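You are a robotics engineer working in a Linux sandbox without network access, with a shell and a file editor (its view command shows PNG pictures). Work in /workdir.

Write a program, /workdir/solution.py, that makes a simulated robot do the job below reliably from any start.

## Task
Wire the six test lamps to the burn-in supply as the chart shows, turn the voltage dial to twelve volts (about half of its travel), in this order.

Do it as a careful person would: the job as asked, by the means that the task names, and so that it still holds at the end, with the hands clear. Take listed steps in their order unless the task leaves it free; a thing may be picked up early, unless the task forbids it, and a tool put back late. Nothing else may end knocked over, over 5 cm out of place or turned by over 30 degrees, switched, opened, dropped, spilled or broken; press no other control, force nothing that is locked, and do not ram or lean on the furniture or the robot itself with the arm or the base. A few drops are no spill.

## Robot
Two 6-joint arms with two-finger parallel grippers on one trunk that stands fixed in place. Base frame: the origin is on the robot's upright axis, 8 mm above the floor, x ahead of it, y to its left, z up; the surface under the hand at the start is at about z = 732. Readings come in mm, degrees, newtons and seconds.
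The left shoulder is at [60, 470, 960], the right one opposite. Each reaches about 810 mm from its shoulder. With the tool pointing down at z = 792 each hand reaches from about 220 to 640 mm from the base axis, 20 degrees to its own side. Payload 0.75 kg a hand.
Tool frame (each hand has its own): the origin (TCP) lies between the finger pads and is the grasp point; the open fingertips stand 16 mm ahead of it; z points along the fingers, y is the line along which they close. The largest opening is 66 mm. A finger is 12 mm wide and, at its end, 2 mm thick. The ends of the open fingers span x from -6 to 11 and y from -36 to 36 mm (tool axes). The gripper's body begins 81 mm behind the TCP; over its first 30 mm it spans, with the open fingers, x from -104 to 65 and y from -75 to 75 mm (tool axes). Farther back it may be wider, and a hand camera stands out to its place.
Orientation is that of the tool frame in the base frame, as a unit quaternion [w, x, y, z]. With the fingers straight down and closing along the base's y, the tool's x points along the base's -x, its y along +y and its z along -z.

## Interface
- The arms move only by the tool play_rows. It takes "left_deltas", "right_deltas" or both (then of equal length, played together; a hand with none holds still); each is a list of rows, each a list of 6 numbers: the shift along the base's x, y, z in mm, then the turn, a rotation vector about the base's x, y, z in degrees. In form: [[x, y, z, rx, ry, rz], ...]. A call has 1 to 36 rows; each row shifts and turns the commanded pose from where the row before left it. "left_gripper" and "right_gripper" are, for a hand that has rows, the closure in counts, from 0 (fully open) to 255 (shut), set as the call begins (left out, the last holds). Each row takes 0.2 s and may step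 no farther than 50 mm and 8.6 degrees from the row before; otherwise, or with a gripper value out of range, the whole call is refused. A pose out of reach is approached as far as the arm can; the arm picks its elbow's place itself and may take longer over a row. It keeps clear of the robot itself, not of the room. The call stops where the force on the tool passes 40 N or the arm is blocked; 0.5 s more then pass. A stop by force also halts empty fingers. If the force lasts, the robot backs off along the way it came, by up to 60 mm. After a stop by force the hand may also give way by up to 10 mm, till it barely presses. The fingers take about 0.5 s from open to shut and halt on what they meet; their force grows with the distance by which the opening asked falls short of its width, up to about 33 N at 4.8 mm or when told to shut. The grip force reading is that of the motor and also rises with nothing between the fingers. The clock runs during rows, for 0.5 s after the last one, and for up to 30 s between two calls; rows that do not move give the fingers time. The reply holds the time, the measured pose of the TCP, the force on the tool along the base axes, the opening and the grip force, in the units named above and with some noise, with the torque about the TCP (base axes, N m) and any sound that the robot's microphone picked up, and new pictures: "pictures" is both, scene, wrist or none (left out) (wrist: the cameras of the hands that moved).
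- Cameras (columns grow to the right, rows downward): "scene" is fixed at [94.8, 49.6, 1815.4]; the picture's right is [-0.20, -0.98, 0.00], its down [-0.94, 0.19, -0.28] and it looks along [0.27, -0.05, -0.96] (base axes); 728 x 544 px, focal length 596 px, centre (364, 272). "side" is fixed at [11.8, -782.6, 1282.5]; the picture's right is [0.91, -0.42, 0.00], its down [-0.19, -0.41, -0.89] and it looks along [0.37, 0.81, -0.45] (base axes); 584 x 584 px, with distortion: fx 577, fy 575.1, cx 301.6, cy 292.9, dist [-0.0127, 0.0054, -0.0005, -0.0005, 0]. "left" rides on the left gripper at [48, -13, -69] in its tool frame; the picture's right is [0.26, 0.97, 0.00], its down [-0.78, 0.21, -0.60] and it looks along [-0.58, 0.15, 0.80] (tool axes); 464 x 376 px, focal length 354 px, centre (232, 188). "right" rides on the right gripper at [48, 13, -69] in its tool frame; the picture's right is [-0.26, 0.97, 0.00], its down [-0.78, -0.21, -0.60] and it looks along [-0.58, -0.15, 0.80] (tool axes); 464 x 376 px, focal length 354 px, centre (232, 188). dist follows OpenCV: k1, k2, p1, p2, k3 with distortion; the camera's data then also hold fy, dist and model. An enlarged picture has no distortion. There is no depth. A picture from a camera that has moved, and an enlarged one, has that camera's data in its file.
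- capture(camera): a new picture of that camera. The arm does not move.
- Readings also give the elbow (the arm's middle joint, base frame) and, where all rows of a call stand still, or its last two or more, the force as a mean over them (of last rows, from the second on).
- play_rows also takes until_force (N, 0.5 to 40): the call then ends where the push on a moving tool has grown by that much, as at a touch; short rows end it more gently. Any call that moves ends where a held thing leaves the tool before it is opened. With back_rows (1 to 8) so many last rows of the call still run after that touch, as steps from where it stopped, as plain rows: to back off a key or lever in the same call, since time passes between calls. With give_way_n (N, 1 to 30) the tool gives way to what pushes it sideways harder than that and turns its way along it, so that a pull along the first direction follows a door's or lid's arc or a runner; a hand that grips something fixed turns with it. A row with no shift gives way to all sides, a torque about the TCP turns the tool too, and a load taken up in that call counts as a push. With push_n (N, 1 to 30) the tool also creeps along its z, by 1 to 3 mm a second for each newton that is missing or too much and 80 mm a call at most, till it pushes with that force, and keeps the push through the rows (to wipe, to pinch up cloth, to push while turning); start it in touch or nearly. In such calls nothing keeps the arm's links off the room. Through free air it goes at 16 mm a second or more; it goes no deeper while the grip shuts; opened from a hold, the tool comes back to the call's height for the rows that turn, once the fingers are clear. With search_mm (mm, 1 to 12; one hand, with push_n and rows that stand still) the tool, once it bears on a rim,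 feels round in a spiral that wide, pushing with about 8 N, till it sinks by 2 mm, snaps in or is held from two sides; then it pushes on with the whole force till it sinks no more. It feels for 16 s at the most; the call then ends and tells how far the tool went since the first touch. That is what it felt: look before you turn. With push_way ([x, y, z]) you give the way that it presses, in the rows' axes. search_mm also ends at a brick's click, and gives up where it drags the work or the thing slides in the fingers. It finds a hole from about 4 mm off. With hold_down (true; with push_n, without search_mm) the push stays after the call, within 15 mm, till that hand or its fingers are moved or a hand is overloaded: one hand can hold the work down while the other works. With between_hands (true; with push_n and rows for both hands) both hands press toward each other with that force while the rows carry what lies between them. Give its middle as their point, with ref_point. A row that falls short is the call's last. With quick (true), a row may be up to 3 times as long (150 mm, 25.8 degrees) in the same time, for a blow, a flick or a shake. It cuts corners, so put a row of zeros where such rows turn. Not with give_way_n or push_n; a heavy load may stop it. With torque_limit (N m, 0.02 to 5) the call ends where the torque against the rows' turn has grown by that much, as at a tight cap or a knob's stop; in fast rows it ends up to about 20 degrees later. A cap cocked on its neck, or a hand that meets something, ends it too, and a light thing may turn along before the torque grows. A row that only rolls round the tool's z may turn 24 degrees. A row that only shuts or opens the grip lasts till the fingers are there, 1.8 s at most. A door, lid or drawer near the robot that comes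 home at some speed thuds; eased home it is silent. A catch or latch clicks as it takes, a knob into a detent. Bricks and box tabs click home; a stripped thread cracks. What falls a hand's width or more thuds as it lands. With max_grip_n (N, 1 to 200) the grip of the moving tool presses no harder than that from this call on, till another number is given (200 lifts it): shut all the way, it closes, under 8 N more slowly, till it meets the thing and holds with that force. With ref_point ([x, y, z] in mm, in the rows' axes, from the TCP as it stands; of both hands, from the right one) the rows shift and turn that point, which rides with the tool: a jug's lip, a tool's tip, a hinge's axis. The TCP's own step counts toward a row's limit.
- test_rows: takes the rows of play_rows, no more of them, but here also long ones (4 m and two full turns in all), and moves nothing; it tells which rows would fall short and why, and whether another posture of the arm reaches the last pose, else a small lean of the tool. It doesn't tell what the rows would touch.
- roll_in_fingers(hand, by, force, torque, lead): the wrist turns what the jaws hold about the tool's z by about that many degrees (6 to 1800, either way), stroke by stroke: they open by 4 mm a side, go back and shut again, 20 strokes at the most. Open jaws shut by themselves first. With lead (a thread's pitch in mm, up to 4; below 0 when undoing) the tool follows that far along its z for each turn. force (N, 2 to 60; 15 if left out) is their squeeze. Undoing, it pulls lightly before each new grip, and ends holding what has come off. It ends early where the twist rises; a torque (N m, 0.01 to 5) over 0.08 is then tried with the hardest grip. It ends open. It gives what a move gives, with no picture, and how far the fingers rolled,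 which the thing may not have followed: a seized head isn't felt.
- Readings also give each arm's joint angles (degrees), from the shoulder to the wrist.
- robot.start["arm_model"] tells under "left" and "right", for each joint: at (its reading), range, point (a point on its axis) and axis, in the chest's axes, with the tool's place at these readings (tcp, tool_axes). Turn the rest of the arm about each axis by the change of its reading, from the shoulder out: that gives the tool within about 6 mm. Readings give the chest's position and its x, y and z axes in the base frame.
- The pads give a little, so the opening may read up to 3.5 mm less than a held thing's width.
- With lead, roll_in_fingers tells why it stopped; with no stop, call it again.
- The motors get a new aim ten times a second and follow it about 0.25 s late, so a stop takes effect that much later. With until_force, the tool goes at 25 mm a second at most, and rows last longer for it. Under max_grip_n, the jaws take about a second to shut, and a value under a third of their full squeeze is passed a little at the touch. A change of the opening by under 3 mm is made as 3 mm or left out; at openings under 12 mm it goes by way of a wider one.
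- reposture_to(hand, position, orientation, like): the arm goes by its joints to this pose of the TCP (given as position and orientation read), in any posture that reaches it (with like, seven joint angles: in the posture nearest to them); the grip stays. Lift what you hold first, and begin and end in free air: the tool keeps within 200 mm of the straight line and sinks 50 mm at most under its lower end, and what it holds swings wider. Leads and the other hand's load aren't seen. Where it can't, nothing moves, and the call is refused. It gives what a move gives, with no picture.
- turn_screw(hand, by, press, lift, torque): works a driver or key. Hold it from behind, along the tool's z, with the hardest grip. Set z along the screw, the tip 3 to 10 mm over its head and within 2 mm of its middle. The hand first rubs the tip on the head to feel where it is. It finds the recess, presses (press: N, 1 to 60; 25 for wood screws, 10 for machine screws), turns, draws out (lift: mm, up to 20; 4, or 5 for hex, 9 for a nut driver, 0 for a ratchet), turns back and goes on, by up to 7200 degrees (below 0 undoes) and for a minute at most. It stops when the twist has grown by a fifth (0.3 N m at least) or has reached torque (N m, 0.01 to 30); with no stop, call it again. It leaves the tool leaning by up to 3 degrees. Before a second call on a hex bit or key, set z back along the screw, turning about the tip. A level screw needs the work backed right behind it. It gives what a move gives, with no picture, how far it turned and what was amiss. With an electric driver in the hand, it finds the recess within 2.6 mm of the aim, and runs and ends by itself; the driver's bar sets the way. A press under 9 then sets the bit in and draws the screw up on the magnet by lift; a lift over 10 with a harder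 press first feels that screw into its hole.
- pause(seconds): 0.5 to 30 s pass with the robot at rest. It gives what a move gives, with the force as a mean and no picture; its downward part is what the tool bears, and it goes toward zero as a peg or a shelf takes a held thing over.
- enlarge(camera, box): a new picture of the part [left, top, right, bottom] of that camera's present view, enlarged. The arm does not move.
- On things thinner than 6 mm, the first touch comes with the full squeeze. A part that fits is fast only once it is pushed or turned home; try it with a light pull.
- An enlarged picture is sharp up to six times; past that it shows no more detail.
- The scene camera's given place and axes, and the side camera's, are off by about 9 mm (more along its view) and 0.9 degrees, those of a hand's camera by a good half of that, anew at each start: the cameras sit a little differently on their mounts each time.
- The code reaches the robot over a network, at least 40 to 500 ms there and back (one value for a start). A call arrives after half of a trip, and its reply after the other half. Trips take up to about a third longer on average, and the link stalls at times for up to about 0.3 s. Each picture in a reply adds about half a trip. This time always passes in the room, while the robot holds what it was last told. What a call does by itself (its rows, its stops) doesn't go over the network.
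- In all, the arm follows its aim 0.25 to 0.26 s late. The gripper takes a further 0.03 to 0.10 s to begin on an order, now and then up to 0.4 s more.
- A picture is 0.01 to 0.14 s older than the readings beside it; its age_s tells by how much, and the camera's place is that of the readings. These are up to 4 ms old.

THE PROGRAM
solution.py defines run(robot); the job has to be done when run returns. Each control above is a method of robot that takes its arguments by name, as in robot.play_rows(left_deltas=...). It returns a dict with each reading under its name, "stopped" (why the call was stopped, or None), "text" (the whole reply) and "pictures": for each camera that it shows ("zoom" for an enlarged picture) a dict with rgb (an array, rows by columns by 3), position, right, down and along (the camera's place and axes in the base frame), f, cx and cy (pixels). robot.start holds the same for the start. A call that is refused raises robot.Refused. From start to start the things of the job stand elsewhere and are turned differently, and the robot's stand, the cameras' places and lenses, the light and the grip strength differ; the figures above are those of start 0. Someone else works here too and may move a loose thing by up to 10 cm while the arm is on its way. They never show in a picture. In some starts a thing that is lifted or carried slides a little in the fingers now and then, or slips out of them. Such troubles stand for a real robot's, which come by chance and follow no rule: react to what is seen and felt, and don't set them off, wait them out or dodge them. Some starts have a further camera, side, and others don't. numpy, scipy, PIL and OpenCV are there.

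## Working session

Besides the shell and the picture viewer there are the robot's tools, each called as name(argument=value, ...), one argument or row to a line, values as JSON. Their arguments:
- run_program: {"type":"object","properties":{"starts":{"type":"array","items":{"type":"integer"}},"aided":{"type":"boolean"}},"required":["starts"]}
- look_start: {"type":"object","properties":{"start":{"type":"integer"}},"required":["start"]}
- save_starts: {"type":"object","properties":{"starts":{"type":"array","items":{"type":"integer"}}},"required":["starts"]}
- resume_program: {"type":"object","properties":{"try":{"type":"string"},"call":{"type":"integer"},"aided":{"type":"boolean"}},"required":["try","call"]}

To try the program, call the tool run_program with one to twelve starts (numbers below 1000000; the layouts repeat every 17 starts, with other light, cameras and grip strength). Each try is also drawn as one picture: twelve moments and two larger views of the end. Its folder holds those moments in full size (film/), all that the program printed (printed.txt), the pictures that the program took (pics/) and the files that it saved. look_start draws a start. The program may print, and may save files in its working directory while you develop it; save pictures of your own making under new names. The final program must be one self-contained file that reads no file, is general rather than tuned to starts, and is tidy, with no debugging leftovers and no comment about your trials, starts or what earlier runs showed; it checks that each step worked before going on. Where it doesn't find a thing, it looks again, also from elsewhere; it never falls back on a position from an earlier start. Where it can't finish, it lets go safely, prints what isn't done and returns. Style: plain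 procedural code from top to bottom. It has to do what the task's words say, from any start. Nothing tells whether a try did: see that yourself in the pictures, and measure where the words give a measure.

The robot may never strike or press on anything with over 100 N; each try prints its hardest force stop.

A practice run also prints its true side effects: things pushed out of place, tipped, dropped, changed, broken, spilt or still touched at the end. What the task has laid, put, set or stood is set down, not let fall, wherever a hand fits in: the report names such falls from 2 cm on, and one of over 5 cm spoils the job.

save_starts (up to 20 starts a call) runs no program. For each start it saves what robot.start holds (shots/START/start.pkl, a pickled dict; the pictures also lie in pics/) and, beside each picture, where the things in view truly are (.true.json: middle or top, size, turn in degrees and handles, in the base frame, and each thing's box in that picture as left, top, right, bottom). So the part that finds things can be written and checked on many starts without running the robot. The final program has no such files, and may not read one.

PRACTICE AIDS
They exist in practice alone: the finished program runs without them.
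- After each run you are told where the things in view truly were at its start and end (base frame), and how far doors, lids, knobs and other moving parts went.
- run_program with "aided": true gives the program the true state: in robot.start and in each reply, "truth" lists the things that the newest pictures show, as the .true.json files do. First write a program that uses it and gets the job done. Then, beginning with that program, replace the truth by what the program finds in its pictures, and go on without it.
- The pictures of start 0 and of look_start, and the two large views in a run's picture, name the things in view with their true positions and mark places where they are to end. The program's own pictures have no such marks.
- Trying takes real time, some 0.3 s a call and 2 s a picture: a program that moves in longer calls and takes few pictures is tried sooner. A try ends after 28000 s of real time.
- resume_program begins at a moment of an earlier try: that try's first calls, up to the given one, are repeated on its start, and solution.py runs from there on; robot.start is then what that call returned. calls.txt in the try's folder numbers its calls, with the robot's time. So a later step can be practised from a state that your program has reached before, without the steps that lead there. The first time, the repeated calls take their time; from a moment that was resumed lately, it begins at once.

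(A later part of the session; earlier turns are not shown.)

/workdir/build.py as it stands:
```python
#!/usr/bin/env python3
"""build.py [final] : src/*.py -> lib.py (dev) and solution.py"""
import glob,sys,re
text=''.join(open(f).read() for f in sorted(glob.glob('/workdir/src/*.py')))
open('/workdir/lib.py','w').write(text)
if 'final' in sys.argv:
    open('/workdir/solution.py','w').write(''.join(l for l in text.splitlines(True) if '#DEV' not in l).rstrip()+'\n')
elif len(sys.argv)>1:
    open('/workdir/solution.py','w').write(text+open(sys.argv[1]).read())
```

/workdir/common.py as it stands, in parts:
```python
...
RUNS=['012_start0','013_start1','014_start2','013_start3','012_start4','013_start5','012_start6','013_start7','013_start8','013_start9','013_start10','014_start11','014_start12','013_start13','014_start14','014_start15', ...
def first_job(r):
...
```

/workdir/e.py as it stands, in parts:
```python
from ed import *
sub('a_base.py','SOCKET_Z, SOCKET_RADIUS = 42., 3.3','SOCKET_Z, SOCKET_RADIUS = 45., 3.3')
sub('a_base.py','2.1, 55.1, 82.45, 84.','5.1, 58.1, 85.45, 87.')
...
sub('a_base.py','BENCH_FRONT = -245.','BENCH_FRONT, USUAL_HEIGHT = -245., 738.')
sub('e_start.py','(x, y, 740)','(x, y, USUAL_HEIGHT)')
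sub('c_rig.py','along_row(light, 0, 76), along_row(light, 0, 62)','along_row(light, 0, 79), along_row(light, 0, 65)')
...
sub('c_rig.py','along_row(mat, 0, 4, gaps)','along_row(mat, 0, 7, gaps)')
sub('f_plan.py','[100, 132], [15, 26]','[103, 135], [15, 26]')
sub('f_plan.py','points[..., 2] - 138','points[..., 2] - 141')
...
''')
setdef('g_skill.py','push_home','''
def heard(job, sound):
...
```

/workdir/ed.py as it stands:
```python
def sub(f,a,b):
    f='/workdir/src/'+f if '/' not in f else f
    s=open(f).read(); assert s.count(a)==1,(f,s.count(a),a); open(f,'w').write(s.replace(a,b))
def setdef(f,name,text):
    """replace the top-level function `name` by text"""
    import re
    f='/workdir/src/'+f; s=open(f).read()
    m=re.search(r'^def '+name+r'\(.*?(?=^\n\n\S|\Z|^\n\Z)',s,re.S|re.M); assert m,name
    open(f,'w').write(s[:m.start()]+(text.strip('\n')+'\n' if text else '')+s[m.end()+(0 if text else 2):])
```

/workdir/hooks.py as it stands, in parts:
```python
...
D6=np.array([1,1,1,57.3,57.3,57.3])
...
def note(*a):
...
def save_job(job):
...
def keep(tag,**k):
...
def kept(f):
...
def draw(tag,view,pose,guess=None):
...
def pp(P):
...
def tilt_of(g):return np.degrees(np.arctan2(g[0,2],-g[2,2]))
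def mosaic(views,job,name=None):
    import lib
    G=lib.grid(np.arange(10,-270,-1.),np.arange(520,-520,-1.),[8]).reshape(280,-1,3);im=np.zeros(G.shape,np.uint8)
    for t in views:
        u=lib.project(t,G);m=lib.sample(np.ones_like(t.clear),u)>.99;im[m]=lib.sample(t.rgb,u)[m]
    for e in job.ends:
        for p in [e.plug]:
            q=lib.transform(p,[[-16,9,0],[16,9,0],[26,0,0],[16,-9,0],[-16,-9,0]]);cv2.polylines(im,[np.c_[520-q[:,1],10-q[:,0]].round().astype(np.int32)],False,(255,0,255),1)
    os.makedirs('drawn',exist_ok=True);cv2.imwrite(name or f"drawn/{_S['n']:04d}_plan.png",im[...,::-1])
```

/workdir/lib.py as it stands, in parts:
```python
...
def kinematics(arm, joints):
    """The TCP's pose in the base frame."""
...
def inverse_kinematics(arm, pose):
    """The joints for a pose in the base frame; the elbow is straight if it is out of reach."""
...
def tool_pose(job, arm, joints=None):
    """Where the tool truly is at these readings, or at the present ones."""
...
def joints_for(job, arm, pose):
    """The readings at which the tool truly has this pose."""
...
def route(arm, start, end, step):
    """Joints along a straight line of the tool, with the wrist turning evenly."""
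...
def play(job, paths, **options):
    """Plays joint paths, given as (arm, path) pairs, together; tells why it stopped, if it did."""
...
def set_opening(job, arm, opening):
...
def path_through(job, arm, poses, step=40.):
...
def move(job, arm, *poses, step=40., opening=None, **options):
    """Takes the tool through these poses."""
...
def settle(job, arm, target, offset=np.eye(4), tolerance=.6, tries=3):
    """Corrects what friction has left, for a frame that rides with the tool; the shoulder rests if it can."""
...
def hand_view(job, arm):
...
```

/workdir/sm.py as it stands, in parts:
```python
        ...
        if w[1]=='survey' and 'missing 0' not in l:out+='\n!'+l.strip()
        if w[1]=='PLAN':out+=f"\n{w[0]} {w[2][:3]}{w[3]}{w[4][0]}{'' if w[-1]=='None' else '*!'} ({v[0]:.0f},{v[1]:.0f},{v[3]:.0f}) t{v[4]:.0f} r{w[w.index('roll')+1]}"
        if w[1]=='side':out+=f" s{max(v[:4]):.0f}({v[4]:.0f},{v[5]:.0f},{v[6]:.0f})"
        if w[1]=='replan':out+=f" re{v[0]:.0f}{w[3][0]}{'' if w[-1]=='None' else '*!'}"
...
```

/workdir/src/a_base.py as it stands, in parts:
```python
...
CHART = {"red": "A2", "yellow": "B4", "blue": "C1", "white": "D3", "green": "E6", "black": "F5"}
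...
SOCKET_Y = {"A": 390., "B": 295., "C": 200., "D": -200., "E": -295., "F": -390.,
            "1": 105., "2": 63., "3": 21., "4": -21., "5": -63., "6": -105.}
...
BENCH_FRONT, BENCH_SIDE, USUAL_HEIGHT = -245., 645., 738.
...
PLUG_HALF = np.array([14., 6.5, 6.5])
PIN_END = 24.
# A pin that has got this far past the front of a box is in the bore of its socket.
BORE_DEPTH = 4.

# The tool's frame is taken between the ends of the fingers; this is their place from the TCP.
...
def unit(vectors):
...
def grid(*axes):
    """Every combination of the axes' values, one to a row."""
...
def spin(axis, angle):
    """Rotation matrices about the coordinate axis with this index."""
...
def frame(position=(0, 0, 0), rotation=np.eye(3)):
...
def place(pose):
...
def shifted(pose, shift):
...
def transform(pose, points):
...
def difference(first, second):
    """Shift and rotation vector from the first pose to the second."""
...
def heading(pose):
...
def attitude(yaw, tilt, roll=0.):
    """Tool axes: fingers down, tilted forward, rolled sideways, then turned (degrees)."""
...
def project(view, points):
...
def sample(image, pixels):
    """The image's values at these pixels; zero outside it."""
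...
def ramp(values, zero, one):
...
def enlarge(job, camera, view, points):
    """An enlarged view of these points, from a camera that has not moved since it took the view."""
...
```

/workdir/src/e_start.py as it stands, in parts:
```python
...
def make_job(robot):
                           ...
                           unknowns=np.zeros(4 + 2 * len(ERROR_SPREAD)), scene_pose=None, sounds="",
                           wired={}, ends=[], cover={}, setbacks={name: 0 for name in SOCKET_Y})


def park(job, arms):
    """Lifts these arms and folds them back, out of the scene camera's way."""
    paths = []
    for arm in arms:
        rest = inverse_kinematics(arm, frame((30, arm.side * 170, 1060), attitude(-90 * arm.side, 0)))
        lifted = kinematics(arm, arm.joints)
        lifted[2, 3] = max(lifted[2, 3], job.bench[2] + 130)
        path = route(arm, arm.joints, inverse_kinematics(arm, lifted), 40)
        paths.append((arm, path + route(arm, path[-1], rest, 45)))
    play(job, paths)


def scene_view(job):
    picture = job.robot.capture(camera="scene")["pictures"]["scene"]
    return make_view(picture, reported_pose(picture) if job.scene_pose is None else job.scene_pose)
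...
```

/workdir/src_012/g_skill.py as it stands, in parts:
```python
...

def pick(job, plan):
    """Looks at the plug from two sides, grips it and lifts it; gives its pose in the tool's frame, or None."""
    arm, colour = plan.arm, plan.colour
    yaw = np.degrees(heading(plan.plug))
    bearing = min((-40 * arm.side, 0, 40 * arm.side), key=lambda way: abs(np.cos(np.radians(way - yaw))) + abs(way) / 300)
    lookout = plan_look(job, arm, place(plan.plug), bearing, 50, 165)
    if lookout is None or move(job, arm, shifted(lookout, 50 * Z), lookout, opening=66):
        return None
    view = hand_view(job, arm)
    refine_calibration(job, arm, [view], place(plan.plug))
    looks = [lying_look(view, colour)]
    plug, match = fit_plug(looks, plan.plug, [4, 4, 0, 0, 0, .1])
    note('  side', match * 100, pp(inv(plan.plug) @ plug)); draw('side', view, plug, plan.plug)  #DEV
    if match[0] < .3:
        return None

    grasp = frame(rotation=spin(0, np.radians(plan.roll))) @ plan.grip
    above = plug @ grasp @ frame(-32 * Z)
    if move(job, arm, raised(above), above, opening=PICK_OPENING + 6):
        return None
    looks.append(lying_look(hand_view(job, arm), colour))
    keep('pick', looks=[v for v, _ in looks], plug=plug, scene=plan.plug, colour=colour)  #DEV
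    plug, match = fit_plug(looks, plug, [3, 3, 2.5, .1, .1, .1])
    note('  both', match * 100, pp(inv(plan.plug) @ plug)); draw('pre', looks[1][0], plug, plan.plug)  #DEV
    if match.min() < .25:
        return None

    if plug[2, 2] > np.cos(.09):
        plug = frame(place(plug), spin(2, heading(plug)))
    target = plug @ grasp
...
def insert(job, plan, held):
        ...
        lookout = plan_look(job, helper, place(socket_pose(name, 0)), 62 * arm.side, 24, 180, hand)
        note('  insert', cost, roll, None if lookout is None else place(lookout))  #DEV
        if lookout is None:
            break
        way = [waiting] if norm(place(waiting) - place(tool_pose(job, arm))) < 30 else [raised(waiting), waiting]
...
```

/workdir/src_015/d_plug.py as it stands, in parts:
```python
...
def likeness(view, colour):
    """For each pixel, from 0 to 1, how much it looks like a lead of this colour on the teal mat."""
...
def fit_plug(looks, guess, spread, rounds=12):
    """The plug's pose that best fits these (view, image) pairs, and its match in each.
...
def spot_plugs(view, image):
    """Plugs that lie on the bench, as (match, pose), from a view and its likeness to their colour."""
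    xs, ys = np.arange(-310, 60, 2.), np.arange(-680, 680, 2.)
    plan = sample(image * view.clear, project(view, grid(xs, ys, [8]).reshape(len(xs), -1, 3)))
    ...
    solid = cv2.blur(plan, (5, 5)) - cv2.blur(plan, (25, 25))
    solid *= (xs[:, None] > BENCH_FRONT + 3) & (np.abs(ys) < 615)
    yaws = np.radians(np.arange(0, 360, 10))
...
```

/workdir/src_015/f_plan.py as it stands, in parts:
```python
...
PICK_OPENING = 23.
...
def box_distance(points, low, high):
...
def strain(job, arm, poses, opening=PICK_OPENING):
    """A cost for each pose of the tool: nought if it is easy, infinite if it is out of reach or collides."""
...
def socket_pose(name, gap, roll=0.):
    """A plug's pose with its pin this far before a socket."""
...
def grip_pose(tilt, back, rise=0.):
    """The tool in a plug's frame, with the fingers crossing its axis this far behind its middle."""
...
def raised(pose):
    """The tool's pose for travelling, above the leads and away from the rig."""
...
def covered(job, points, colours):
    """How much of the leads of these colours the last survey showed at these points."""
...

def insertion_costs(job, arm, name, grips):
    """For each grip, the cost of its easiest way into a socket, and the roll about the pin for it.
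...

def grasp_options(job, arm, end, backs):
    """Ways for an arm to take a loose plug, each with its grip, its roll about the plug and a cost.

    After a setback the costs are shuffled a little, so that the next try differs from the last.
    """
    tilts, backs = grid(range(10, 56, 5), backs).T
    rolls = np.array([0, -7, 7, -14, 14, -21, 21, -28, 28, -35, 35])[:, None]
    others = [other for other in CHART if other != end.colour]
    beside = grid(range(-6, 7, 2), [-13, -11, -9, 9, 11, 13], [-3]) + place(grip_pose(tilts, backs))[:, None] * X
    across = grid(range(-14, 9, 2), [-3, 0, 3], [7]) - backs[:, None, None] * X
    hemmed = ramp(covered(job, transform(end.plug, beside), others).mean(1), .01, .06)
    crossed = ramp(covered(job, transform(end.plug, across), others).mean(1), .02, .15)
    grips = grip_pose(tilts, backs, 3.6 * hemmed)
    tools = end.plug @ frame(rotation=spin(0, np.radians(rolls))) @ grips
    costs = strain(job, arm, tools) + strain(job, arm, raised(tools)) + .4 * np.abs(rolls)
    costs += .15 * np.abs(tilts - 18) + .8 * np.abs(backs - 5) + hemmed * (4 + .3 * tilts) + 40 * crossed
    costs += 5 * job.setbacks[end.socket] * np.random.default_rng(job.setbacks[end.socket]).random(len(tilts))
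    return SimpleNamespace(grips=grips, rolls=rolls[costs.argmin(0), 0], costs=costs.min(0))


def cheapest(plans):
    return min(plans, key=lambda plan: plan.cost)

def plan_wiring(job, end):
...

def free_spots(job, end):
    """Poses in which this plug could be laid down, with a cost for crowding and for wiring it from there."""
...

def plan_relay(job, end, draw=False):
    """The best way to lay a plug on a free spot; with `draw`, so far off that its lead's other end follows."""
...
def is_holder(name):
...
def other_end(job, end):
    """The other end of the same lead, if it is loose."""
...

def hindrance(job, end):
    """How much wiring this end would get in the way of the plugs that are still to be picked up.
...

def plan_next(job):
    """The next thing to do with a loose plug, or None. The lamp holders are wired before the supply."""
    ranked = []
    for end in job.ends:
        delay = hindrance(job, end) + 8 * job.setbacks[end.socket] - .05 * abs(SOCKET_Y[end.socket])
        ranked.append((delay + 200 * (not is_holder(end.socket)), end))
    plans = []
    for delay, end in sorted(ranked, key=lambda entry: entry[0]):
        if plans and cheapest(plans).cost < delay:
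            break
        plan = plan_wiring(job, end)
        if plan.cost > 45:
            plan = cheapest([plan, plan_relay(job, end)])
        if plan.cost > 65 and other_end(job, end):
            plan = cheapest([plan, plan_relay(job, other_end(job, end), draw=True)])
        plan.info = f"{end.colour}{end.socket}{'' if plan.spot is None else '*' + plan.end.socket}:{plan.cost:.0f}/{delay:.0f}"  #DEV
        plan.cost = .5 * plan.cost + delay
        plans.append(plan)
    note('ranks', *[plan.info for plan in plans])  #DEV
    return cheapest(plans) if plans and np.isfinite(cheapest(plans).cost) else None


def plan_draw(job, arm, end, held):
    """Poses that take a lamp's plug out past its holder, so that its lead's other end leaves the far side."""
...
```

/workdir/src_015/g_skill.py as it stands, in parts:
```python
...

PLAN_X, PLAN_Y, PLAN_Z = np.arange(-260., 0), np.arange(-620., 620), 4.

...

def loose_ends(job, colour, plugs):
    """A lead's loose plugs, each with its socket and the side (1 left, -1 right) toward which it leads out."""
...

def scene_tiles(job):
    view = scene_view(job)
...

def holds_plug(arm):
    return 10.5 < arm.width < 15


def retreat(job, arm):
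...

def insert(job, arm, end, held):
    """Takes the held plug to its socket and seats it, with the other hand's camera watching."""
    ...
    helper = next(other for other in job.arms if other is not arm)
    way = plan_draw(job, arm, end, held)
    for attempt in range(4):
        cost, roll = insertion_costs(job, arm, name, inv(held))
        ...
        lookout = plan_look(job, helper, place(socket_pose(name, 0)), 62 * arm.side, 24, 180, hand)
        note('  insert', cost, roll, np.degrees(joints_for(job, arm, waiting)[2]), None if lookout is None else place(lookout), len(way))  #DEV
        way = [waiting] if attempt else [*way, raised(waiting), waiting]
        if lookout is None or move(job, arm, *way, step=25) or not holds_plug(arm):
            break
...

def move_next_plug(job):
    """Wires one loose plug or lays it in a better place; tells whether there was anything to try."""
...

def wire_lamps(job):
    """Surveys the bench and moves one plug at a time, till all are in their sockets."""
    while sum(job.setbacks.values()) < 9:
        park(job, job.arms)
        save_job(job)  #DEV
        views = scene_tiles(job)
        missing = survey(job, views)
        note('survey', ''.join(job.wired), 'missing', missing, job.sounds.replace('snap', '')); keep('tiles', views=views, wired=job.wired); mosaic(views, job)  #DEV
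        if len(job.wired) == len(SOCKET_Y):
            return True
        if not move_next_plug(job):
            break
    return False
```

```bash
cd /workdir && grep -h "survey" runs/015_*/notes.txt | awk '{print $6}' | sort | uniq -c; python - <<'E'
from ed import *
sub('a_base.py','''PIN_END = 24.
''','''PIN_END = 24.
# A lead that lies stretched out, from the middle of one plug to the middle of the other.
LEAD_LENGTH = 495.
''')
sub('d_plug.py','xs, ys = np.arange(-310, 60, 2.), np.arange(-680, 680, 2.)','xs, ys = np.arange(-320, 60, 2.), np.arange(-710, 710, 2.)')
sub('d_plug.py','(xs[:, None] > BENCH_FRONT + 3) & (np.abs(ys) < 615)','(xs[:, None] > BENCH_FRONT - 3) & (np.abs(ys) < BENCH_SIDE - 6)')
sub('e_start.py','''wired={}, ends=[], cover={}, setbacks={name: 0 for name in SOCKET_Y})''','''wired={}, ends=[], cover={}, draws=dict.fromkeys(CHART, 0),
                           setbacks=dict.fromkeys(SOCKET_Y, 0))''')
setdef('e_start.py','park','''
def park(job, arms):
    """Lifts these arms and folds them back, out of the scene camera's way."""
    for step in (45, 25, 15):
        paths = []
        for arm in arms:
            rest = inverse_kinematics(arm, frame((30, arm.side * 170, 1060), attitude(-90 * arm.side, 0)))
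            lifted = kinematics(arm, arm.joints)
            lifted[2, 3] = max(lifted[2, 3], job.bench[2] + 130)
            path = route(arm, arm.joints, inverse_kinematics(arm, lifted), step)
            paths.append((arm, path + route(arm, path[-1], rest, step)))
        if not play(job, paths):
            return
''')
setdef('f_plan.py','grasp_options','''
def grasp_options(job, arm, end, backs):
    """Ways for an arm to take a loose plug, each with its grip, its roll about the plug and a cost.

    The fingers stay above a cable that lies beside the plug, and shun other plugs and a cable that
    lies across it. After a setback the costs are shuffled, so that the next try differs from the last.
    """
    tilts, backs = grid(range(10, 56, 5), backs).T
    rolls = np.array([0, -7, 7, -14, 14, -21, 21, -28, 28, -35, 35])[:, None]
    beside = grid(range(-6, 7, 2), [-13, -11, -9, 9, 11, 13], [-3]) + place(grip_pose(tilts, backs))[:, None] * X
    across = grid(range(-14, 9, 2), [-3, 0, 3], [7]) - backs[:, None, None] * X
    hemmed = ramp(crowding(job, end, transform(end.plug, beside)), .01, .06)
    crossed = ramp(crowding(job, end, transform(end.plug, across)), .02, .15)
    blocked = ramp(plug_distance(job, end, transform(end.plug, beside)), 2, -1)
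    grips = grip_pose(tilts, backs, 3.6 * hemmed)
    tools = end.plug @ frame(rotation=spin(0, np.radians(rolls))) @ grips
    costs = strain(job, arm, tools) + strain(job, arm, raised(tools)) + .4 * np.abs(rolls)
    costs += 15 * ramp(np.degrees(joints_for(job, arm, raised(tools))[..., 2]), 45, 20)
    costs += .15 * np.abs(tilts - 18) + .8 * np.abs(backs - 5) + hemmed * (4 + .3 * tilts) + 40 * crossed + 50 * blocked
    costs += 5 * job.setbacks[end.socket] * np.random.default_rng(job.setbacks[end.socket]).random(len(tilts))
    return SimpleNamespace(grips=grips, rolls=rolls[costs.argmin(0), 0], costs=costs.min(0))
''')
sub('f_plan.py','''def insertion_costs(''','''def crowding(job, end, points):
    """The share of each set of points that is covered by leads other than this one."""
    return covered(job, points, [colour for colour in CHART if colour != end.colour]).mean(-1)


def plug_distance(job, end, points):
    """How near each set of points comes to a loose plug of another lead."""
    gaps = [box_distance(transform(inv(other.plug), points), -PLUG_HALF - 6 * X, PLUG_HALF + 6 * X)
            for other in job.ends if other.colour != end.colour]
    return np.min([np.full(points.shape[:-1], 999), *gaps], (0, -1))


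def insertion_costs(''')
setdef('f_plan.py','free_spots','''
# The patch of bench that a plug and the fingers beside it need, in the plug's frame.
FOOTPRINT = grid(range(-20, 25, 3), range(-15, 16, 3), [0])


def spot_costs(job, end, spots):
    """How unfit these poses are for a plug to lie in, next to the other leads."""
    points = transform(spots, FOOTPRINT)
    return 120 * crowding(job, end, points) + 30 * ramp(plug_distance(job, end, points), 25, -5) ** 2


def free_spots(job, end):
    """Poses in which this plug could be laid down, with a cost for crowding and for wiring it from there."""
    x, y, yaw = grid(range(-185, -100, 20), range(-520, 521, 20), range(-90, 91, 30)).T
    spots = frame(np.c_[x, y, np.full(len(x), PLUG_HALF[2])], spin(2, np.radians(yaw)))
    costs = spot_costs(job, end, spots) + .02 * np.abs(y - SOCKET_Y[end.socket]) + .1 * np.abs(yaw - 50 * end.side)
    for name in set(CHART[end.colour]) & set(job.wired):
        costs[np.hypot(x, y - SOCKET_Y[name]) > 400] = np.inf
    grips = grip_pose(np.arange(15, 50, 10), 5)
    return spots, costs + np.min([strain(job, arm, spots[:, None] @ grips)
                                  + insertion_costs(job, arm, end.socket, grips)[0] for arm in job.arms], (0, 2))


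def outer_spots(job, end):
    """Poses far out for a lamp's plug, in which its whole lead lies on that lamp's half, with their costs.

    The other plug trails straight after the one that is pulled, and should stop before its socket.
    """
    heads = grid(range(-215, -34, 10), end.side * np.arange(500, 591, 10), [PLUG_HALF[2]])
    ways = heads - tail_of(job, end)
    spots = frame(heads, spin(2, np.arctan2(ways[:, 1], ways[:, 0])))
    tails = spots @ frame(-LEAD_LENGTH * X)
    cable = transform(spots, grid(np.arange(-LEAD_LENGTH, 0, 4), [-8, -4, 0, 4, 8], [0]))
    costs = spot_costs(job, end, spots) + spot_costs(job, end, tails)
    costs += 150 * crowding(job, end, cable) + 20 * ramp(plug_distance(job, end, cable), 12, -4)
    costs += .3 * np.abs(end.side * tails[:, 1, 3] - np.clip(end.side * SOCKET_Y[end.socket] - 10, 30, 85))
    costs += 12 * ramp(tails[:, 0, 3], -60, -20) + 12 * ramp(tails[:, 0, 3], -195, -235)
    return spots, costs + .06 * np.abs(heads[:, 0] - end.plug[0, 3]) + 6 * ramp(heads[:, 0], -185, -215)
''')
setdef('f_plan.py','plan_relay','''
def plan_laying(job, end, spots, costs):
    """The best way to take a loose plug to one of these spots, which have these costs."""
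    plans = []
    for arm in job.arms:
        options = grasp_options(job, arm, end, [5, 9, -2, -8, 20])
        for best in np.argsort(options.costs)[:6]:
            tools = spots @ options.grips[best]
            totals = options.costs[best] + costs + strain(job, arm, tools) + strain(job, arm, raised(tools))
            plans.append(SimpleNamespace(cost=totals.min(), arm=arm, end=end, spot=spots[totals.argmin()],
                                         grip=options.grips[best], roll=options.rolls[best]))
    return cheapest(plans)


def plan_relay(job, end, tug=False):
    """The best way to lay a plug on a free spot; with `tug`, so far off that its lead's other end follows."""
    spots, costs = free_spots(job, end)
    shifts = place(spots) - place(end.plug)
    if tug:
        costs[end.side * shifts[:, 1] < 70] = np.inf
    return plan_laying(job, end, spots, costs + .03 * norm(shifts, axis=1) + 30 + 20 * tug)
''')
setdef('f_plan.py','hindrance','''
def tail_of(job, end):
    """Where the other plug of a loose lead lies; if it is hidden, where it would lie with the lead stretched out."""
    other = other_end(job, end)
    return place(other.plug) if other else place(end.plug) - end.side * LEAD_LENGTH * Y


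DRAW, SUPPLY, HOLDER, WAIT = range(4)


def stage(job, end):
    """When a loose plug's turn comes.

    Each lead is first drawn over to its lamp's half of the bench, so that no plug has to pass under
    a wired lead. The supply is wired next, and the lamp holders last.
    """
    supply_y = end.side * (tail_of(job, end)[1] if is_holder(end.socket) else -end.plug[1, 3])
    if supply_y < -10 and job.draws[end.colour] < 3 and not set(CHART[end.colour]) & set(job.wired):
        return DRAW if is_holder(end.socket) else WAIT
    return HOLDER if is_holder(end.socket) else SUPPLY


def hindrance(job, end):
    """How much moving this plug now would upset the others whose turn has come as well.

    It would carry off leads that lie on its own. Once wired, its lead runs out from the socket over
    the others: that covers plugs near its line, and a plug that has to come back across that line
    would wind its lead round this one.
    """
    line, total = SOCKET_Y[end.socket], 0
    for other in job.ends:
        if other.colour != end.colour and stage(job, other) == stage(job, end):
            total += 30 * job.lies_on[other.colour, end.colour]
            if stage(job, end) != DRAW:
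                beyond = other.side * (other.plug[1, 3] - line)
                winds = ramp(beyond, -80, -30) * (other.side * (SOCKET_Y[other.socket] - line) < 0)
                total += 50 * winds + 20 * ramp(abs(beyond), 100, 40)
    return total


def plan_for(job, end):
    """The best thing to do with a loose plug."""
    if stage(job, end) == DRAW:
        return plan_laying(job, end, *outer_spots(job, end))
    plan = plan_wiring(job, end)
    return plan if plan.cost < 45 else cheapest([plan, plan_relay(job, end)])
''')
setdef('f_plan.py','plan_next','''
def plan_next(job):
    """The next thing to do with a loose plug, or None. A plug that might fall off the bench goes early."""
    ranked = []
    for end in job.ends:
        delay = hindrance(job, end) + 6 * job.setbacks[end.socket] ** 2 - 60 * ramp(end.plug[0, 3], -215, -240)
        ranked.append((delay + 200 * stage(job, end), end))
    plans = []
    for delay, end in sorted(ranked, key=lambda entry: entry[0]):
        if plans and cheapest(plans).cost < delay:
            break
        plan = plan_for(job, end)
        if plan.cost > 110 and other_end(job, end):
            plan = cheapest([plan, plan_relay(job, other_end(job, end), tug=True)])
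        plan.info = f"{end.colour}{end.socket}{'' if plan.spot is None else '*' + plan.end.socket}:{plan.cost:.0f}/{delay:.0f}"  #DEV
        plan.cost = .5 * plan.cost + delay
        plans.append(plan)
    note('ranks', *[plan.info for plan in plans])  #DEV
    return cheapest(plans) if plans and np.isfinite(cheapest(plans).cost) else None
''')
setdef('f_plan.py','plan_draw','')
sub('e_start.py','cover={}, draws','cover={}, lies_on={}, draws')
sub('g_skill.py','PLAN_X, PLAN_Y, PLAN_Z = np.arange(-260., 0), np.arange(-620., 620), 4.','PLAN_X, PLAN_Y, PLAN_Z = np.arange(BENCH_FRONT, 0), np.arange(-BENCH_SIDE, BENCH_SIDE), 4.')
setdef('g_skill.py','loose_ends','''
def loose_ends(job, colour, looks):
    """A lead's loose plugs in these (view, likeness) pairs.

    Each comes with the place it was seen from, its socket, and the side (1 left, -1 right) toward
    which it leads out.
    """
    names = sorted(CHART[colour], key=SOCKET_Y.get)
    sockets = [(name, side) for name, side in zip(names, (-1, 1)) if name not in job.wired]
    found = [SimpleNamespace(colour=colour, plug=plug, match=match, eye=place(view.pose))
             for view, image in looks if sockets for match, plug in spot_plugs(view, image) if match > .58]
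    ends = []
    for end in sorted(found, key=lambda end: -end.match):
        if len(ends) < len(sockets) and all(norm(place(end.plug) - place(other.plug)) > 40 for other in ends):
            ends.append(end)
            if end.match < .78: note('weak', colour, end.match, pp(end.plug)[:4])  #DEV
    if len(ends) < len(sockets) and ends and ends[0].plug[1, 0] > 0:
        sockets = sockets[1:]
    for end, socket in zip(sorted(ends, key=lambda end: end.plug[1, 3]), sockets):
        end.socket, end.side = socket
    return ends


def trace(cover, start, finish):
    """The course of a cable between two places, as the way that keeps best to what it covers."""
    costs = 26 - 25 * cover[::2, ::2]
    costs[:, [0, -1]] = 1e6
    width, costs = costs.shape[1], costs.ravel()
    steps = {1: 1, width - 1: 1.41, width: 1, width + 1: 1.41}
    graph = diags([length * (costs[step:] + costs[:-step]) for step, length in steps.items()], list(steps))
    cells = grid(PLAN_X[::2], PLAN_Y[::2], [PLAN_Z])
    first, last = (norm(cells - point, axis=1).argmin() for point in (start, finish))
    onward = dijkstra(graph.tocsr(), directed=False, indices=last, return_predecessors=True)[1]
    way = [first]
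    while way[-1] != last:
        way.append(onward[way[-1]])
    return cells[way]


def note_crossings(job, colour):
    """Notes, from 0 to 1, how surely each other lead lies on this one: it shows where this one is interrupted."""
    stops = [place(end.plug) for end in job.ends if end.colour == colour]
    stops += [place(socket_pose(name, 30)) for name in CHART[colour] if name in job.wired]
    course = trace(np.maximum(job.cover[colour], .7 * np.max(list(job.cover.values()), 0)),
                   *(stops * 2 + [Z, Z])[:2])
    course = np.vstack([course, (course[1:] + course[:-1]) / 2])
    hidden = ramp(covered(job, course, [colour]), .6, .2)
    for other in CHART:
        shown = hidden @ ramp(covered(job, course, [other]), .5, .9)
        job.lies_on[other, colour] = ramp(shown, 1.8, 3) if len(stops) == 2 else .5
''')
setdef('g_skill.py','survey','''
def read_bench(job, views):
    """Notes where the loose plugs lie and what the leads cover; tells how many plugs were not found."""
    points = grid(PLAN_X, PLAN_Y, [PLAN_Z]).reshape(len(PLAN_X), -1, 3)
    pixels = [project(hide_wired(job, view), points) for view in views]
    first_clear = np.argmax([sample(view.clear, at) > .99 for view, at in zip(views, pixels)], 0)
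    job.ends = []
    for colour in CHART:
        looks = [(view, likeness(view, colour)) for view in views]
        job.cover[colour] = np.choose(first_clear, [sample(image * view.clear, at)
                                                    for (view, image), at in zip(looks, pixels)])
        job.ends += loose_ends(job, colour, looks)
    return len(SOCKET_Y) - len(job.wired) - len(job.ends)
''')
setdef('g_skill.py','scene_tiles','''
def hand_views(job, y, bearing):
    """Views of both hand cameras down on the bench, this far out from its middle."""
    lookouts = [plan_look(job, arm, np.array([-125, arm.side * y, 0]), arm.side * bearing, 62, 380) for arm in job.arms]
    paths = [(arm, path_through(job, arm, [pose])) for arm, pose in zip(job.arms, lookouts) if pose is not None]
    if not paths:
        return []
    play(job, paths)
    return [hand_view(job, arm) for arm, _ in paths]


def survey(job):
    """Looks over the bench with the scene camera, and with the hand cameras while plugs are missing."""
    park(job, job.arms)
    save_job(job)  #DEV
    whole = scene_view(job)
    views = [enlarge(job, "scene", whole, grid([-275, 10], [y - 235, y + 235], [0])) for y in (0, 410, -410)]
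    missing = read_bench(job, views)
    for y, bearing in ((520, 90), (270, 60), (60, -70)):
        if missing:
            views += hand_views(job, y, bearing)
            park(job, job.arms)
            missing = read_bench(job, views)
    for colour in CHART:
        note_crossings(job, colour)
    note('survey', ''.join(job.wired), 'missing', missing, len(views), job.sounds.replace('snap', '')); keep('tiles', views=views, wired=job.wired); mosaic(views, job)  #DEV
''')
setdef('g_skill.py','holds_plug','''
def holds_plug(arm):
    return 10.5 < arm.width < 13.2
''')
setdef('g_skill.py','look_at','''
def look_from_side(job, arm, end):
    """Looks at a loose plug from the side and corrects its pose; gives the look, or None if it is not there."""
    yaw = np.degrees(heading(end.plug))
    bearing = min((-40, 0, 40), key=lambda way: abs(np.cos(np.radians(way - yaw))) + abs(way + 5 * arm.side) / 300)
    lookout = plan_look(job, arm, place(end.plug), bearing, 50, 165)
    if lookout is None or move(job, arm, shifted(lookout, 50 * Z), lookout, opening=66):
        return None
    view = hand_view(job, arm)
    refine_calibration(job, arm, [view], place(end.plug))
    look = lying_look(view, end.colour)
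    sight = end.eye - place(end.plug)
    fits = []
    for rise in (0, 6, 16, 27, 38):
        guess = shifted(end.plug, sight * rise / sight[2])
        plug, match = fit_plug([look], guess, [3, 1.5, 4, .2, .25, .1] if rise else [5, 5, 0, 0, 0, .12])
        strayed = norm(np.cross(place(plug) - place(guess), unit(sight)))
        fits.append((match[0] - .015 * max(strayed - 3, 0) - .07 * (rise > 0), plug))
    score, plug = max(fits, key=lambda fit: fit[0])
    note('  side', np.array([fit[0] for fit in fits]) * 100, pp(inv(end.plug) @ plug)); draw('side', view, plug, end.plug)  #DEV
    keep('side', view=view, end=end)  #DEV
    if score < .3:
        return None
    end.plug = upright(plug)
    return look


def grasp_pose(plan):
    return plan.end.plug @ frame(rotation=spin(0, np.radians(plan.roll))) @ plan.grip


def look_from_above(job, plan, look):
    """Hovers over the plug and corrects its pose from there and from the side look; tells whether both show it."""
    arm, end = plan.arm, plan.end
    above = grasp_pose(plan) @ frame(-34 * Z)
    if move(job, arm, raised(above), above, opening=PICK_OPENING + 6):
        return False
    looks = [look, lying_look(hand_view(job, arm), end.colour)]
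    keep('pick', looks=[v for v, _ in looks], plug=end.plug, colour=end.colour)  #DEV
    sight, fits = unit(place(end.plug) - place(look[0].pose)), []
    for farther in (0, 8, -8, 16, -16):
        fits.append(fit_plug(looks, shifted(end.plug, farther * sight), [3, 3, 3, .15, .12, .1]))
        if fits[-1][1].min() > .55:
            break
    plug, match = max(fits, key=lambda fit: fit[1].sum() + .1 * (fit is fits[0]))
    note('  both', match * 100, pp(inv(end.plug) @ plug), plug[2, 3], len(fits)); draw('pre', looks[1][0], plug, end.plug)  #DEV
    end.plug = upright(plug)
    return match.min() > .25


def has_moved(first, second, distance):
    return np.abs(difference(first, second) * [1, 1, 1, 30, 30, 30]).max() > distance


def approach(job, plan):
    """Brings a hand over the plug, planning anew if it lies otherwise than expected; gives the plan, or None."""
    end, planned = plan.end, plan.end.plug
    look = look_from_side(job, plan.arm, end)
    for _ in range(3 if look else 0):
        if has_moved(planned, end.plug, 4):
            watcher, planned = plan.arm, end.plug
            plan = plan_for(job, end) if plan.spot is None else plan_laying(job, end, plan.spot[None], 0)
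            note('  replan', plan.cost, plan.arm.name, 'tilt', tilt_of(plan.grip), place(plan.grip), 'roll', plan.roll, None if plan.spot is None else pp(plan.spot)[:4])  #DEV
            if not np.isfinite(plan.cost):
                break
            if plan.arm is not watcher:
                park(job, [watcher])
        expected = end.plug
        if not look_from_above(job, plan, look):
            break
        if not has_moved(expected, end.plug, 9):
            return plan
    return None
''')
setdef('g_skill.py','pick','''
def pick(job, plan):
    """Grips the plug under the hand and lifts it; gives its pose in the tool's frame, or None."""
    arm, plug, target = plan.arm, plan.end.plug, grasp_pose(plan)
    lowest = transform(target, grid([-5.1, 5.1], [-PICK_OPENING / 2 - 1, PICK_OPENING / 2 + 1], [0]))[:, 2].min()
    target = shifted(target, max(0, min(plug[2, 3] - PLUG_HALF[2], 2) - 1 - lowest) * Z)
    if move(job, arm, target @ frame(-17 * Z), opening=PICK_OPENING) or move(job, arm, target @ frame(-6 * Z), step=6):
        return None
    move(job, arm, target)
    settle(job, arm, target, tolerance=1.3, tries=1)
    settle(job, arm, target, tolerance=3, tries=2)
    note('  at', difference(target, tool_pose(job, arm)) * D6, arm.width)  #DEV
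    set_opening(job, arm, 0)
    tool = tool_pose(job, arm)
    held = inv(tool) @ plug
    pin = transform(plug, [PIN_END * X])[0]
    overhung = plug[2, 3] > 35 or any(abs(SOCKET_Y[name] - plug[1, 3]) < 35 for name in job.wired)
    way = [shifted(tool, 3 * Z - (pin[0] + 48) * X)] if overhung and pin[0] > -45 else [tool]
    way.append(shifted(way[0], 22 * Z - 14 * plug[:3, 0] * ramp(plug[0, 0], .2, .6)))
    note('  width', arm.width)  #DEV
    least = 10.5 if plan.spot is None else 3
    if not least < arm.width < 17 or move(job, arm, *way, raised(way[1]), step=20) or arm.width < least:
        return None
    if arm.width > 13.2:
        note('  stray', arm.width)  #DEV
        move(job, arm, way[1], shifted(way[0], 4 * Z), step=12)
        return None
    return frame(place(held) * [1, 0, 1], spin(1, np.arctan2(-held[2, 0], held[0, 0])))
''')
sub('g_skill.py','''    way = plan_draw(job, arm, end, held)
''','')
sub('g_skill.py',''', None if lookout is None else place(lookout), len(way))  #DEV
        way = [waiting] if attempt else [*way, raised(waiting), waiting]
''',''', None if lookout is None else place(lookout))  #DEV
        way = [waiting] if attempt else way_to(job, arm, waiting)
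''')
sub('g_skill.py','''def insert(job''','''def way_to(job, arm, waiting):
    """Poses that take a held plug before its socket. From far out it turns first, so the slack falls to the front."""
    y = tool_pose(job, arm)[1, 3]
    turned = frame((-85, .95 * y, 85), spin(2, .25 * np.sign(y)) @ waiting[:3, :3])
    far_out = abs(y) > abs(waiting[1, 3]) + 60 and np.isfinite(strain(job, arm, turned[None])[0])
    return [turned] * bool(far_out) + [raised(waiting), waiting]


def insert(job''')
setdef('g_skill.py','move_next_plug','''
def move_plug(job, plan):
    """Wires a loose plug or lays it in a better place; tells whether that took the job a step further."""
    end, drawing = plan.end, stage(job, plan.end) == DRAW
    note('PLAN', end.colour, end.socket, plan.arm.name, pp(end.plug)[:4], 'tilt', tilt_of(plan.grip), place(plan.grip), 'roll', plan.roll, None if plan.spot is None else pp(plan.spot)[:4], *['draw'] * drawing)  #DEV
    plan = approach(job, plan)
    if plan is None:
        note('FAILED look')  #DEV
        return False
    held = pick(job, plan)
    if held is None:
        note('FAILED pick')  #DEV
        retreat(job, plan.arm)
        return False
    if plan.spot is None:
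        return insert(job, plan.arm, end, held)
    lay_down(job, plan.arm, held, plan.spot)
    job.draws[end.colour] += drawing
    return drawing
''')
setdef('g_skill.py','wire_lamps','''
def wire_lamps(job):
    """Surveys the bench and moves one plug at a time, till all are in their sockets."""
    while sum(job.setbacks.values()) < 10:
        survey(job)
        if len(job.wired) == len(SOCKET_Y):
            return True
        plan = plan_next(job)
        if plan is None:
            break
        if not move_plug(job, plan):
            job.setbacks[plan.end.socket] += 1
    return False
''')
sub('/workdir/hooks.py',"np.arange(520,-520,-1.)","np.arange(640,-640,-1.)")
sub('/workdir/hooks.py',"np.c_[520-q","np.c_[640-q")
sub('/workdir/hooks.py',"    for t in views:\n        u=lib.project(t,G);m=lib.sample(np.ones_like(t.clear),u)>.99","    for t in views[::-1]:\n        u=lib.project(t,G);m=lib.sample(np.ones_like(t.clear),u)>.99")
sub('/workdir/sm.py',"""{'' if w[-1]=='None' else '*!'} ({v[0]""","""{'' if w[-1]=='None' else '>' if w[-1]=='draw' else '*!'} ({v[0]""")
sub('/workdir/sm.py',"s{max(v[:4]):.0f}({v[4]:.0f},{v[5]:.0f},{v[6]:.0f})","s{max(v[:5]):.0f}({v[5]:.0f},{v[6]:.0f},{v[7]:.0f})")
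E
python build.py empty.py && cat > t10.py <<'E'
from common import *
import time
for r in RUNS:
    job=first_job(r);job.ends=[];job.sounds='';job.lies_on={};job.draws=dict.fromkeys(CHART,0)
    if r[2]=='2': job.bench[2]-=3; job.scene_pose[2,3]+=3
    k=kept(sorted(glob.glob(f'runs/{r}/kept/*tiles*'))[0])
    for v in k['views']: v.pose=job.scene_pose
    t=time.time();m=read_bench(job,k['views']);s=''
    for c in CHART:note_crossings(job,c)
    for e in job.ends:
        if is_holder(e.socket):
            p=plan_for(job,e);T=place(p.spot@frame(-LEAD_LENGTH*X));s+=f" {e.socket}{p.cost:.0f}/{hindrance(job,e):.0f}(t{tilt_of(p.grip):.0f} r{p.roll} {e.plug[0,3]:.0f}>{p.spot[0,3]:.0f} {T[0]:.0f},{T[1]:.0f})"
    L=[plan_look(job,a,np.array([-125,a.side*y,0]),a.side*b,62,380) for y,b in((520,90),(270,60),(60,-70)) for a in job.arms]
    print(r[9:],m,s,'%.1fs'%(time.time()-t),[None if l is None else place(l).round() for l in L] if r[9:] in('0','14') else sum(l is None for l in L))
E
python t10.py
```

```text
    182 
0 0  A13/0(t10 r0 -90>-45 -84,87) B15/30(t15 r7 -195>-55 -78,86) C17/0(t15 r-14 -42>-65 -52,85) D13/0(t20 r0 -187>-195 -170,-86) E22/60(t25 r0 -90>-155 -179,-76) F39/60(t25 r0 -142>-165 -155,-85) 4.1s [array([-125.,  378.,  240.]), array([-125., -410.,  251.]), array([-196.,  148.,  240.]), array([-180., -174.,  251.]), array([-173.,  193.,  240.]), array([-163., -163.,  251.])]
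1 0  A14/30(t20 r0 -89>-185 -76,97) B26/0(t20 r0 -216>-215 -204,45) C21/30(t10 r-14 -50>-155 -88,90) D2/0(t20 r0 -142>-145 -169,-86) E23/27(t15 r0 -71>-95 -57,-56) F13/30(t20 r0 -100>-105 -123,-95) 4.0s 0
2 0  A27/30(t20 r0 -94>-35 -102,90) B21/0(t15 r21 -221>-185 -203,85) C23/0(t10 r-21 -30>-65 -56,85) D9/0(t20 r0 -103>-45 -114,-70) E32/30(t20 r7 -70>-45 -96,-88) F18/0(t20 r0 -136>-155 -162,-75) 3.8s 0
3 0  A20/30(t20 r-21 -43>-135 -108,86) B11/0(t20 r0 -212>-185 -197,85) C32/0(t10 r-21 -32>-85 -53,86) D14/0(t20 r14 -46>-185 -166,-85) E41/30(t10 r7 -81>-65 -81,-65) F2/30(t20 r0 -129>-145 -144,-85) 3.8s 0
4 0  A9/30(t15 r0 -172>-125 -122,85) B32/0(t10 r14 -216>-35 -109,81) C20/30(t25 r-14 -37>-135 -109,86) D24/30(t10 r7 -58>-95 -154,-88) E42/0(t10 r7 -68>-115 -105,-95) F3/30(t20 r0 -149>-125 -172,-87) 5.1s 0
5 0  A6/30(t15 r0 -135>-65 -90,86) B5/0(t20 r0 -198>-165 -196,86) C31/29(t15 r-21 -33>-135 -80,98) D3/0(t20 r0 -155>-175 -167,-85) Einf/0(t10 r0 -8>-215 -115,-15) F1/30(t20 r0 -110>-115 -137,-85) 4.2s 0
6 0  A10/0(t20 r0 -83>-105 -101,85) B25/0(t20 r21 -201>-205 -197,85) C27/0(t10 r-21 -39>-55 -38,85) D42/0(t15 r-21 -181>-75 -138,-79) E17/0(t10 r7 -75>-45 -62,-85) F19/0(t20 r-7 -140>-115 -126,-65) 4.0s 0
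weak red 0.58 [-117.7 -204.6 6.5 -88.8]
7 0  A27/30(t10 r0 -109>-95 -109,85) B20/0(t10 r0 -199>-185 -203,85) C40/0(t15 r-14 -50>-35 -66,86) D4/0(t20 r0 -164>-175 -167,-85) E16/0(t10 r0 -112>-45 -58,-85) F11/0(t20 r0 -140>-145 -141,-85) 4.3s 0
8 1  A19/30(t20 r0 -122>-115 -97,85) B52/0(t20 r35 -219>-205 -213,95) C27/0(t10 r-35 -27>-45 -44,85) D4/0(t20 r0 -175>-175 -184,-85) F1/30(t20 r0 -120>-125 -140,-85) 3.3s 0
9 0  A20/0(t15 r0 -133>-115 -117,75) B20/0(t20 r14 -198>-175 -198,86) C37/0(t10 r-35 -27>-75 -46,86) D30/0(t25 r-7 -182>-165 -152,-85) E6/0(t10 r7 -63>-65 -78,-85) F18/30(t20 r0 -136>-115 -146,-86) 4.2s 0
10 0  A15/30(t20 r-21 -35>-115 -114,85) B11/0(t10 r0 -223>-95 -124,86) C23/30(t10 r-21 -41>-145 -109,86) D12/0(t20 r0 -167>-115 -141,-86) E67/0(t10 r28 -95>-35 -60,-86) F15/60(t20 r0 -205>-125 -139,-85) 4.3s 0
11 0  A12/0(t10 r0 -151>-95 -104,85) B12/60(t10 r0 -201>-85 -106,85) C35/0(t30 r-21 -26>-35 -31,85) D41/0(t20 r-14 -193>-35 -121,-83) E5/0(t15 r7 -74>-65 -65,-85) F29/30(t15 r0 -143>-55 -102,-87) 4.2s 0
12 0  A23/0(t10 r0 -127>-175 -69,67) B7/0(t20 r0 -200>-175 -198,86) C6/60(t10 r-7 -59>-65 -66,85) D10/0(t20 r0 -159>-185 -136,-87) E42/30(t10 r14 -53>-125 -65,-89) F9/30(t20 r0 -103>-115 -139,-76) 4.3s 0
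13 0  A20/30(t20 r0 -111>-45 -90,87) B10/0(t20 r0 -199>-165 -197,86) C57/0(t10 r-21 -27>-35 -30,85) D3/0(t20 r0 -147>-175 -159,-85) E10/27(t20 r0 -88>-115 -77,-66) F21/30(t20 r7 -52>-215 -163,-88) 4.0s 0
14 0  A18/0(t20 r0 -118>-135 -123,85) B29/0(t10 r7 -196>-215 -186,86) C46/30(t15 r-14 -40>-85 -92,85) D6/30(t15 r0 -211>-205 -178,-86) E12/0(t15 r21 -33>-35 -63,-86) F31/30(t20 r0 -152>-115 -137,-85) 4.1s [array([-120.,  413.,  266.]), array([-115., -418.,  262.]), array([-175.,  175.,  266.]), array([-168., -177.,  262.]), array([-166.,  159.,  266.]), array([-169., -153.,  262.])]
15 0  A10/0(t20 r0 -149>-135 -121,85) B23/0(t20 r7 -204>-205 -203,85) C25/0(t15 r-14 -42>-35 -36,85) D36/0(t25 r0 -154>-85 -142,-88) E7/0(t15 r7 -78>-85 -69,-85) F45/30(t20 r0 -144>-145 -93,-78) 4.2s 0
16 0  A20/0(t10 r0 -103>-105 -104,85) B19/30(t10 r7 -197>-185 -149,86) C12/0(t20 r-14 -44>-45 -43,85) D2/0(t20 r0 -180>-165 -174,-85) E37/0(t10 r7 -74>-65 -71,-85) F24/30(t25 r0 -76>-55 -103,-87) 4.2s 0
```

```bash
cd /workdir && python - <<'E'
from ed import *
sub('f_plan.py','''    costs += .3 * np.abs(end.side * tails[:, 1, 3] - np.clip(end.side * SOCKET_Y[end.socket] - 10, 30, 85))
''','''    costs += .3 * np.abs(end.side * tails[:, 1, 3] - np.clip(end.side * SOCKET_Y[CHART[end.colour][1]] - 10, 30, 85))
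''')
sub('f_plan.py','costs + .06 * np.abs(heads','costs + .13 * np.abs(heads')
E
python build.py empty.py; rm -rf src_016; cp -r src src_016; rm -rf runs/00[1-9]_* runs/01[01]_*; df -h . | tail -1
```

```text
/dev/vda        252G  5.9G   76G   8% /
```

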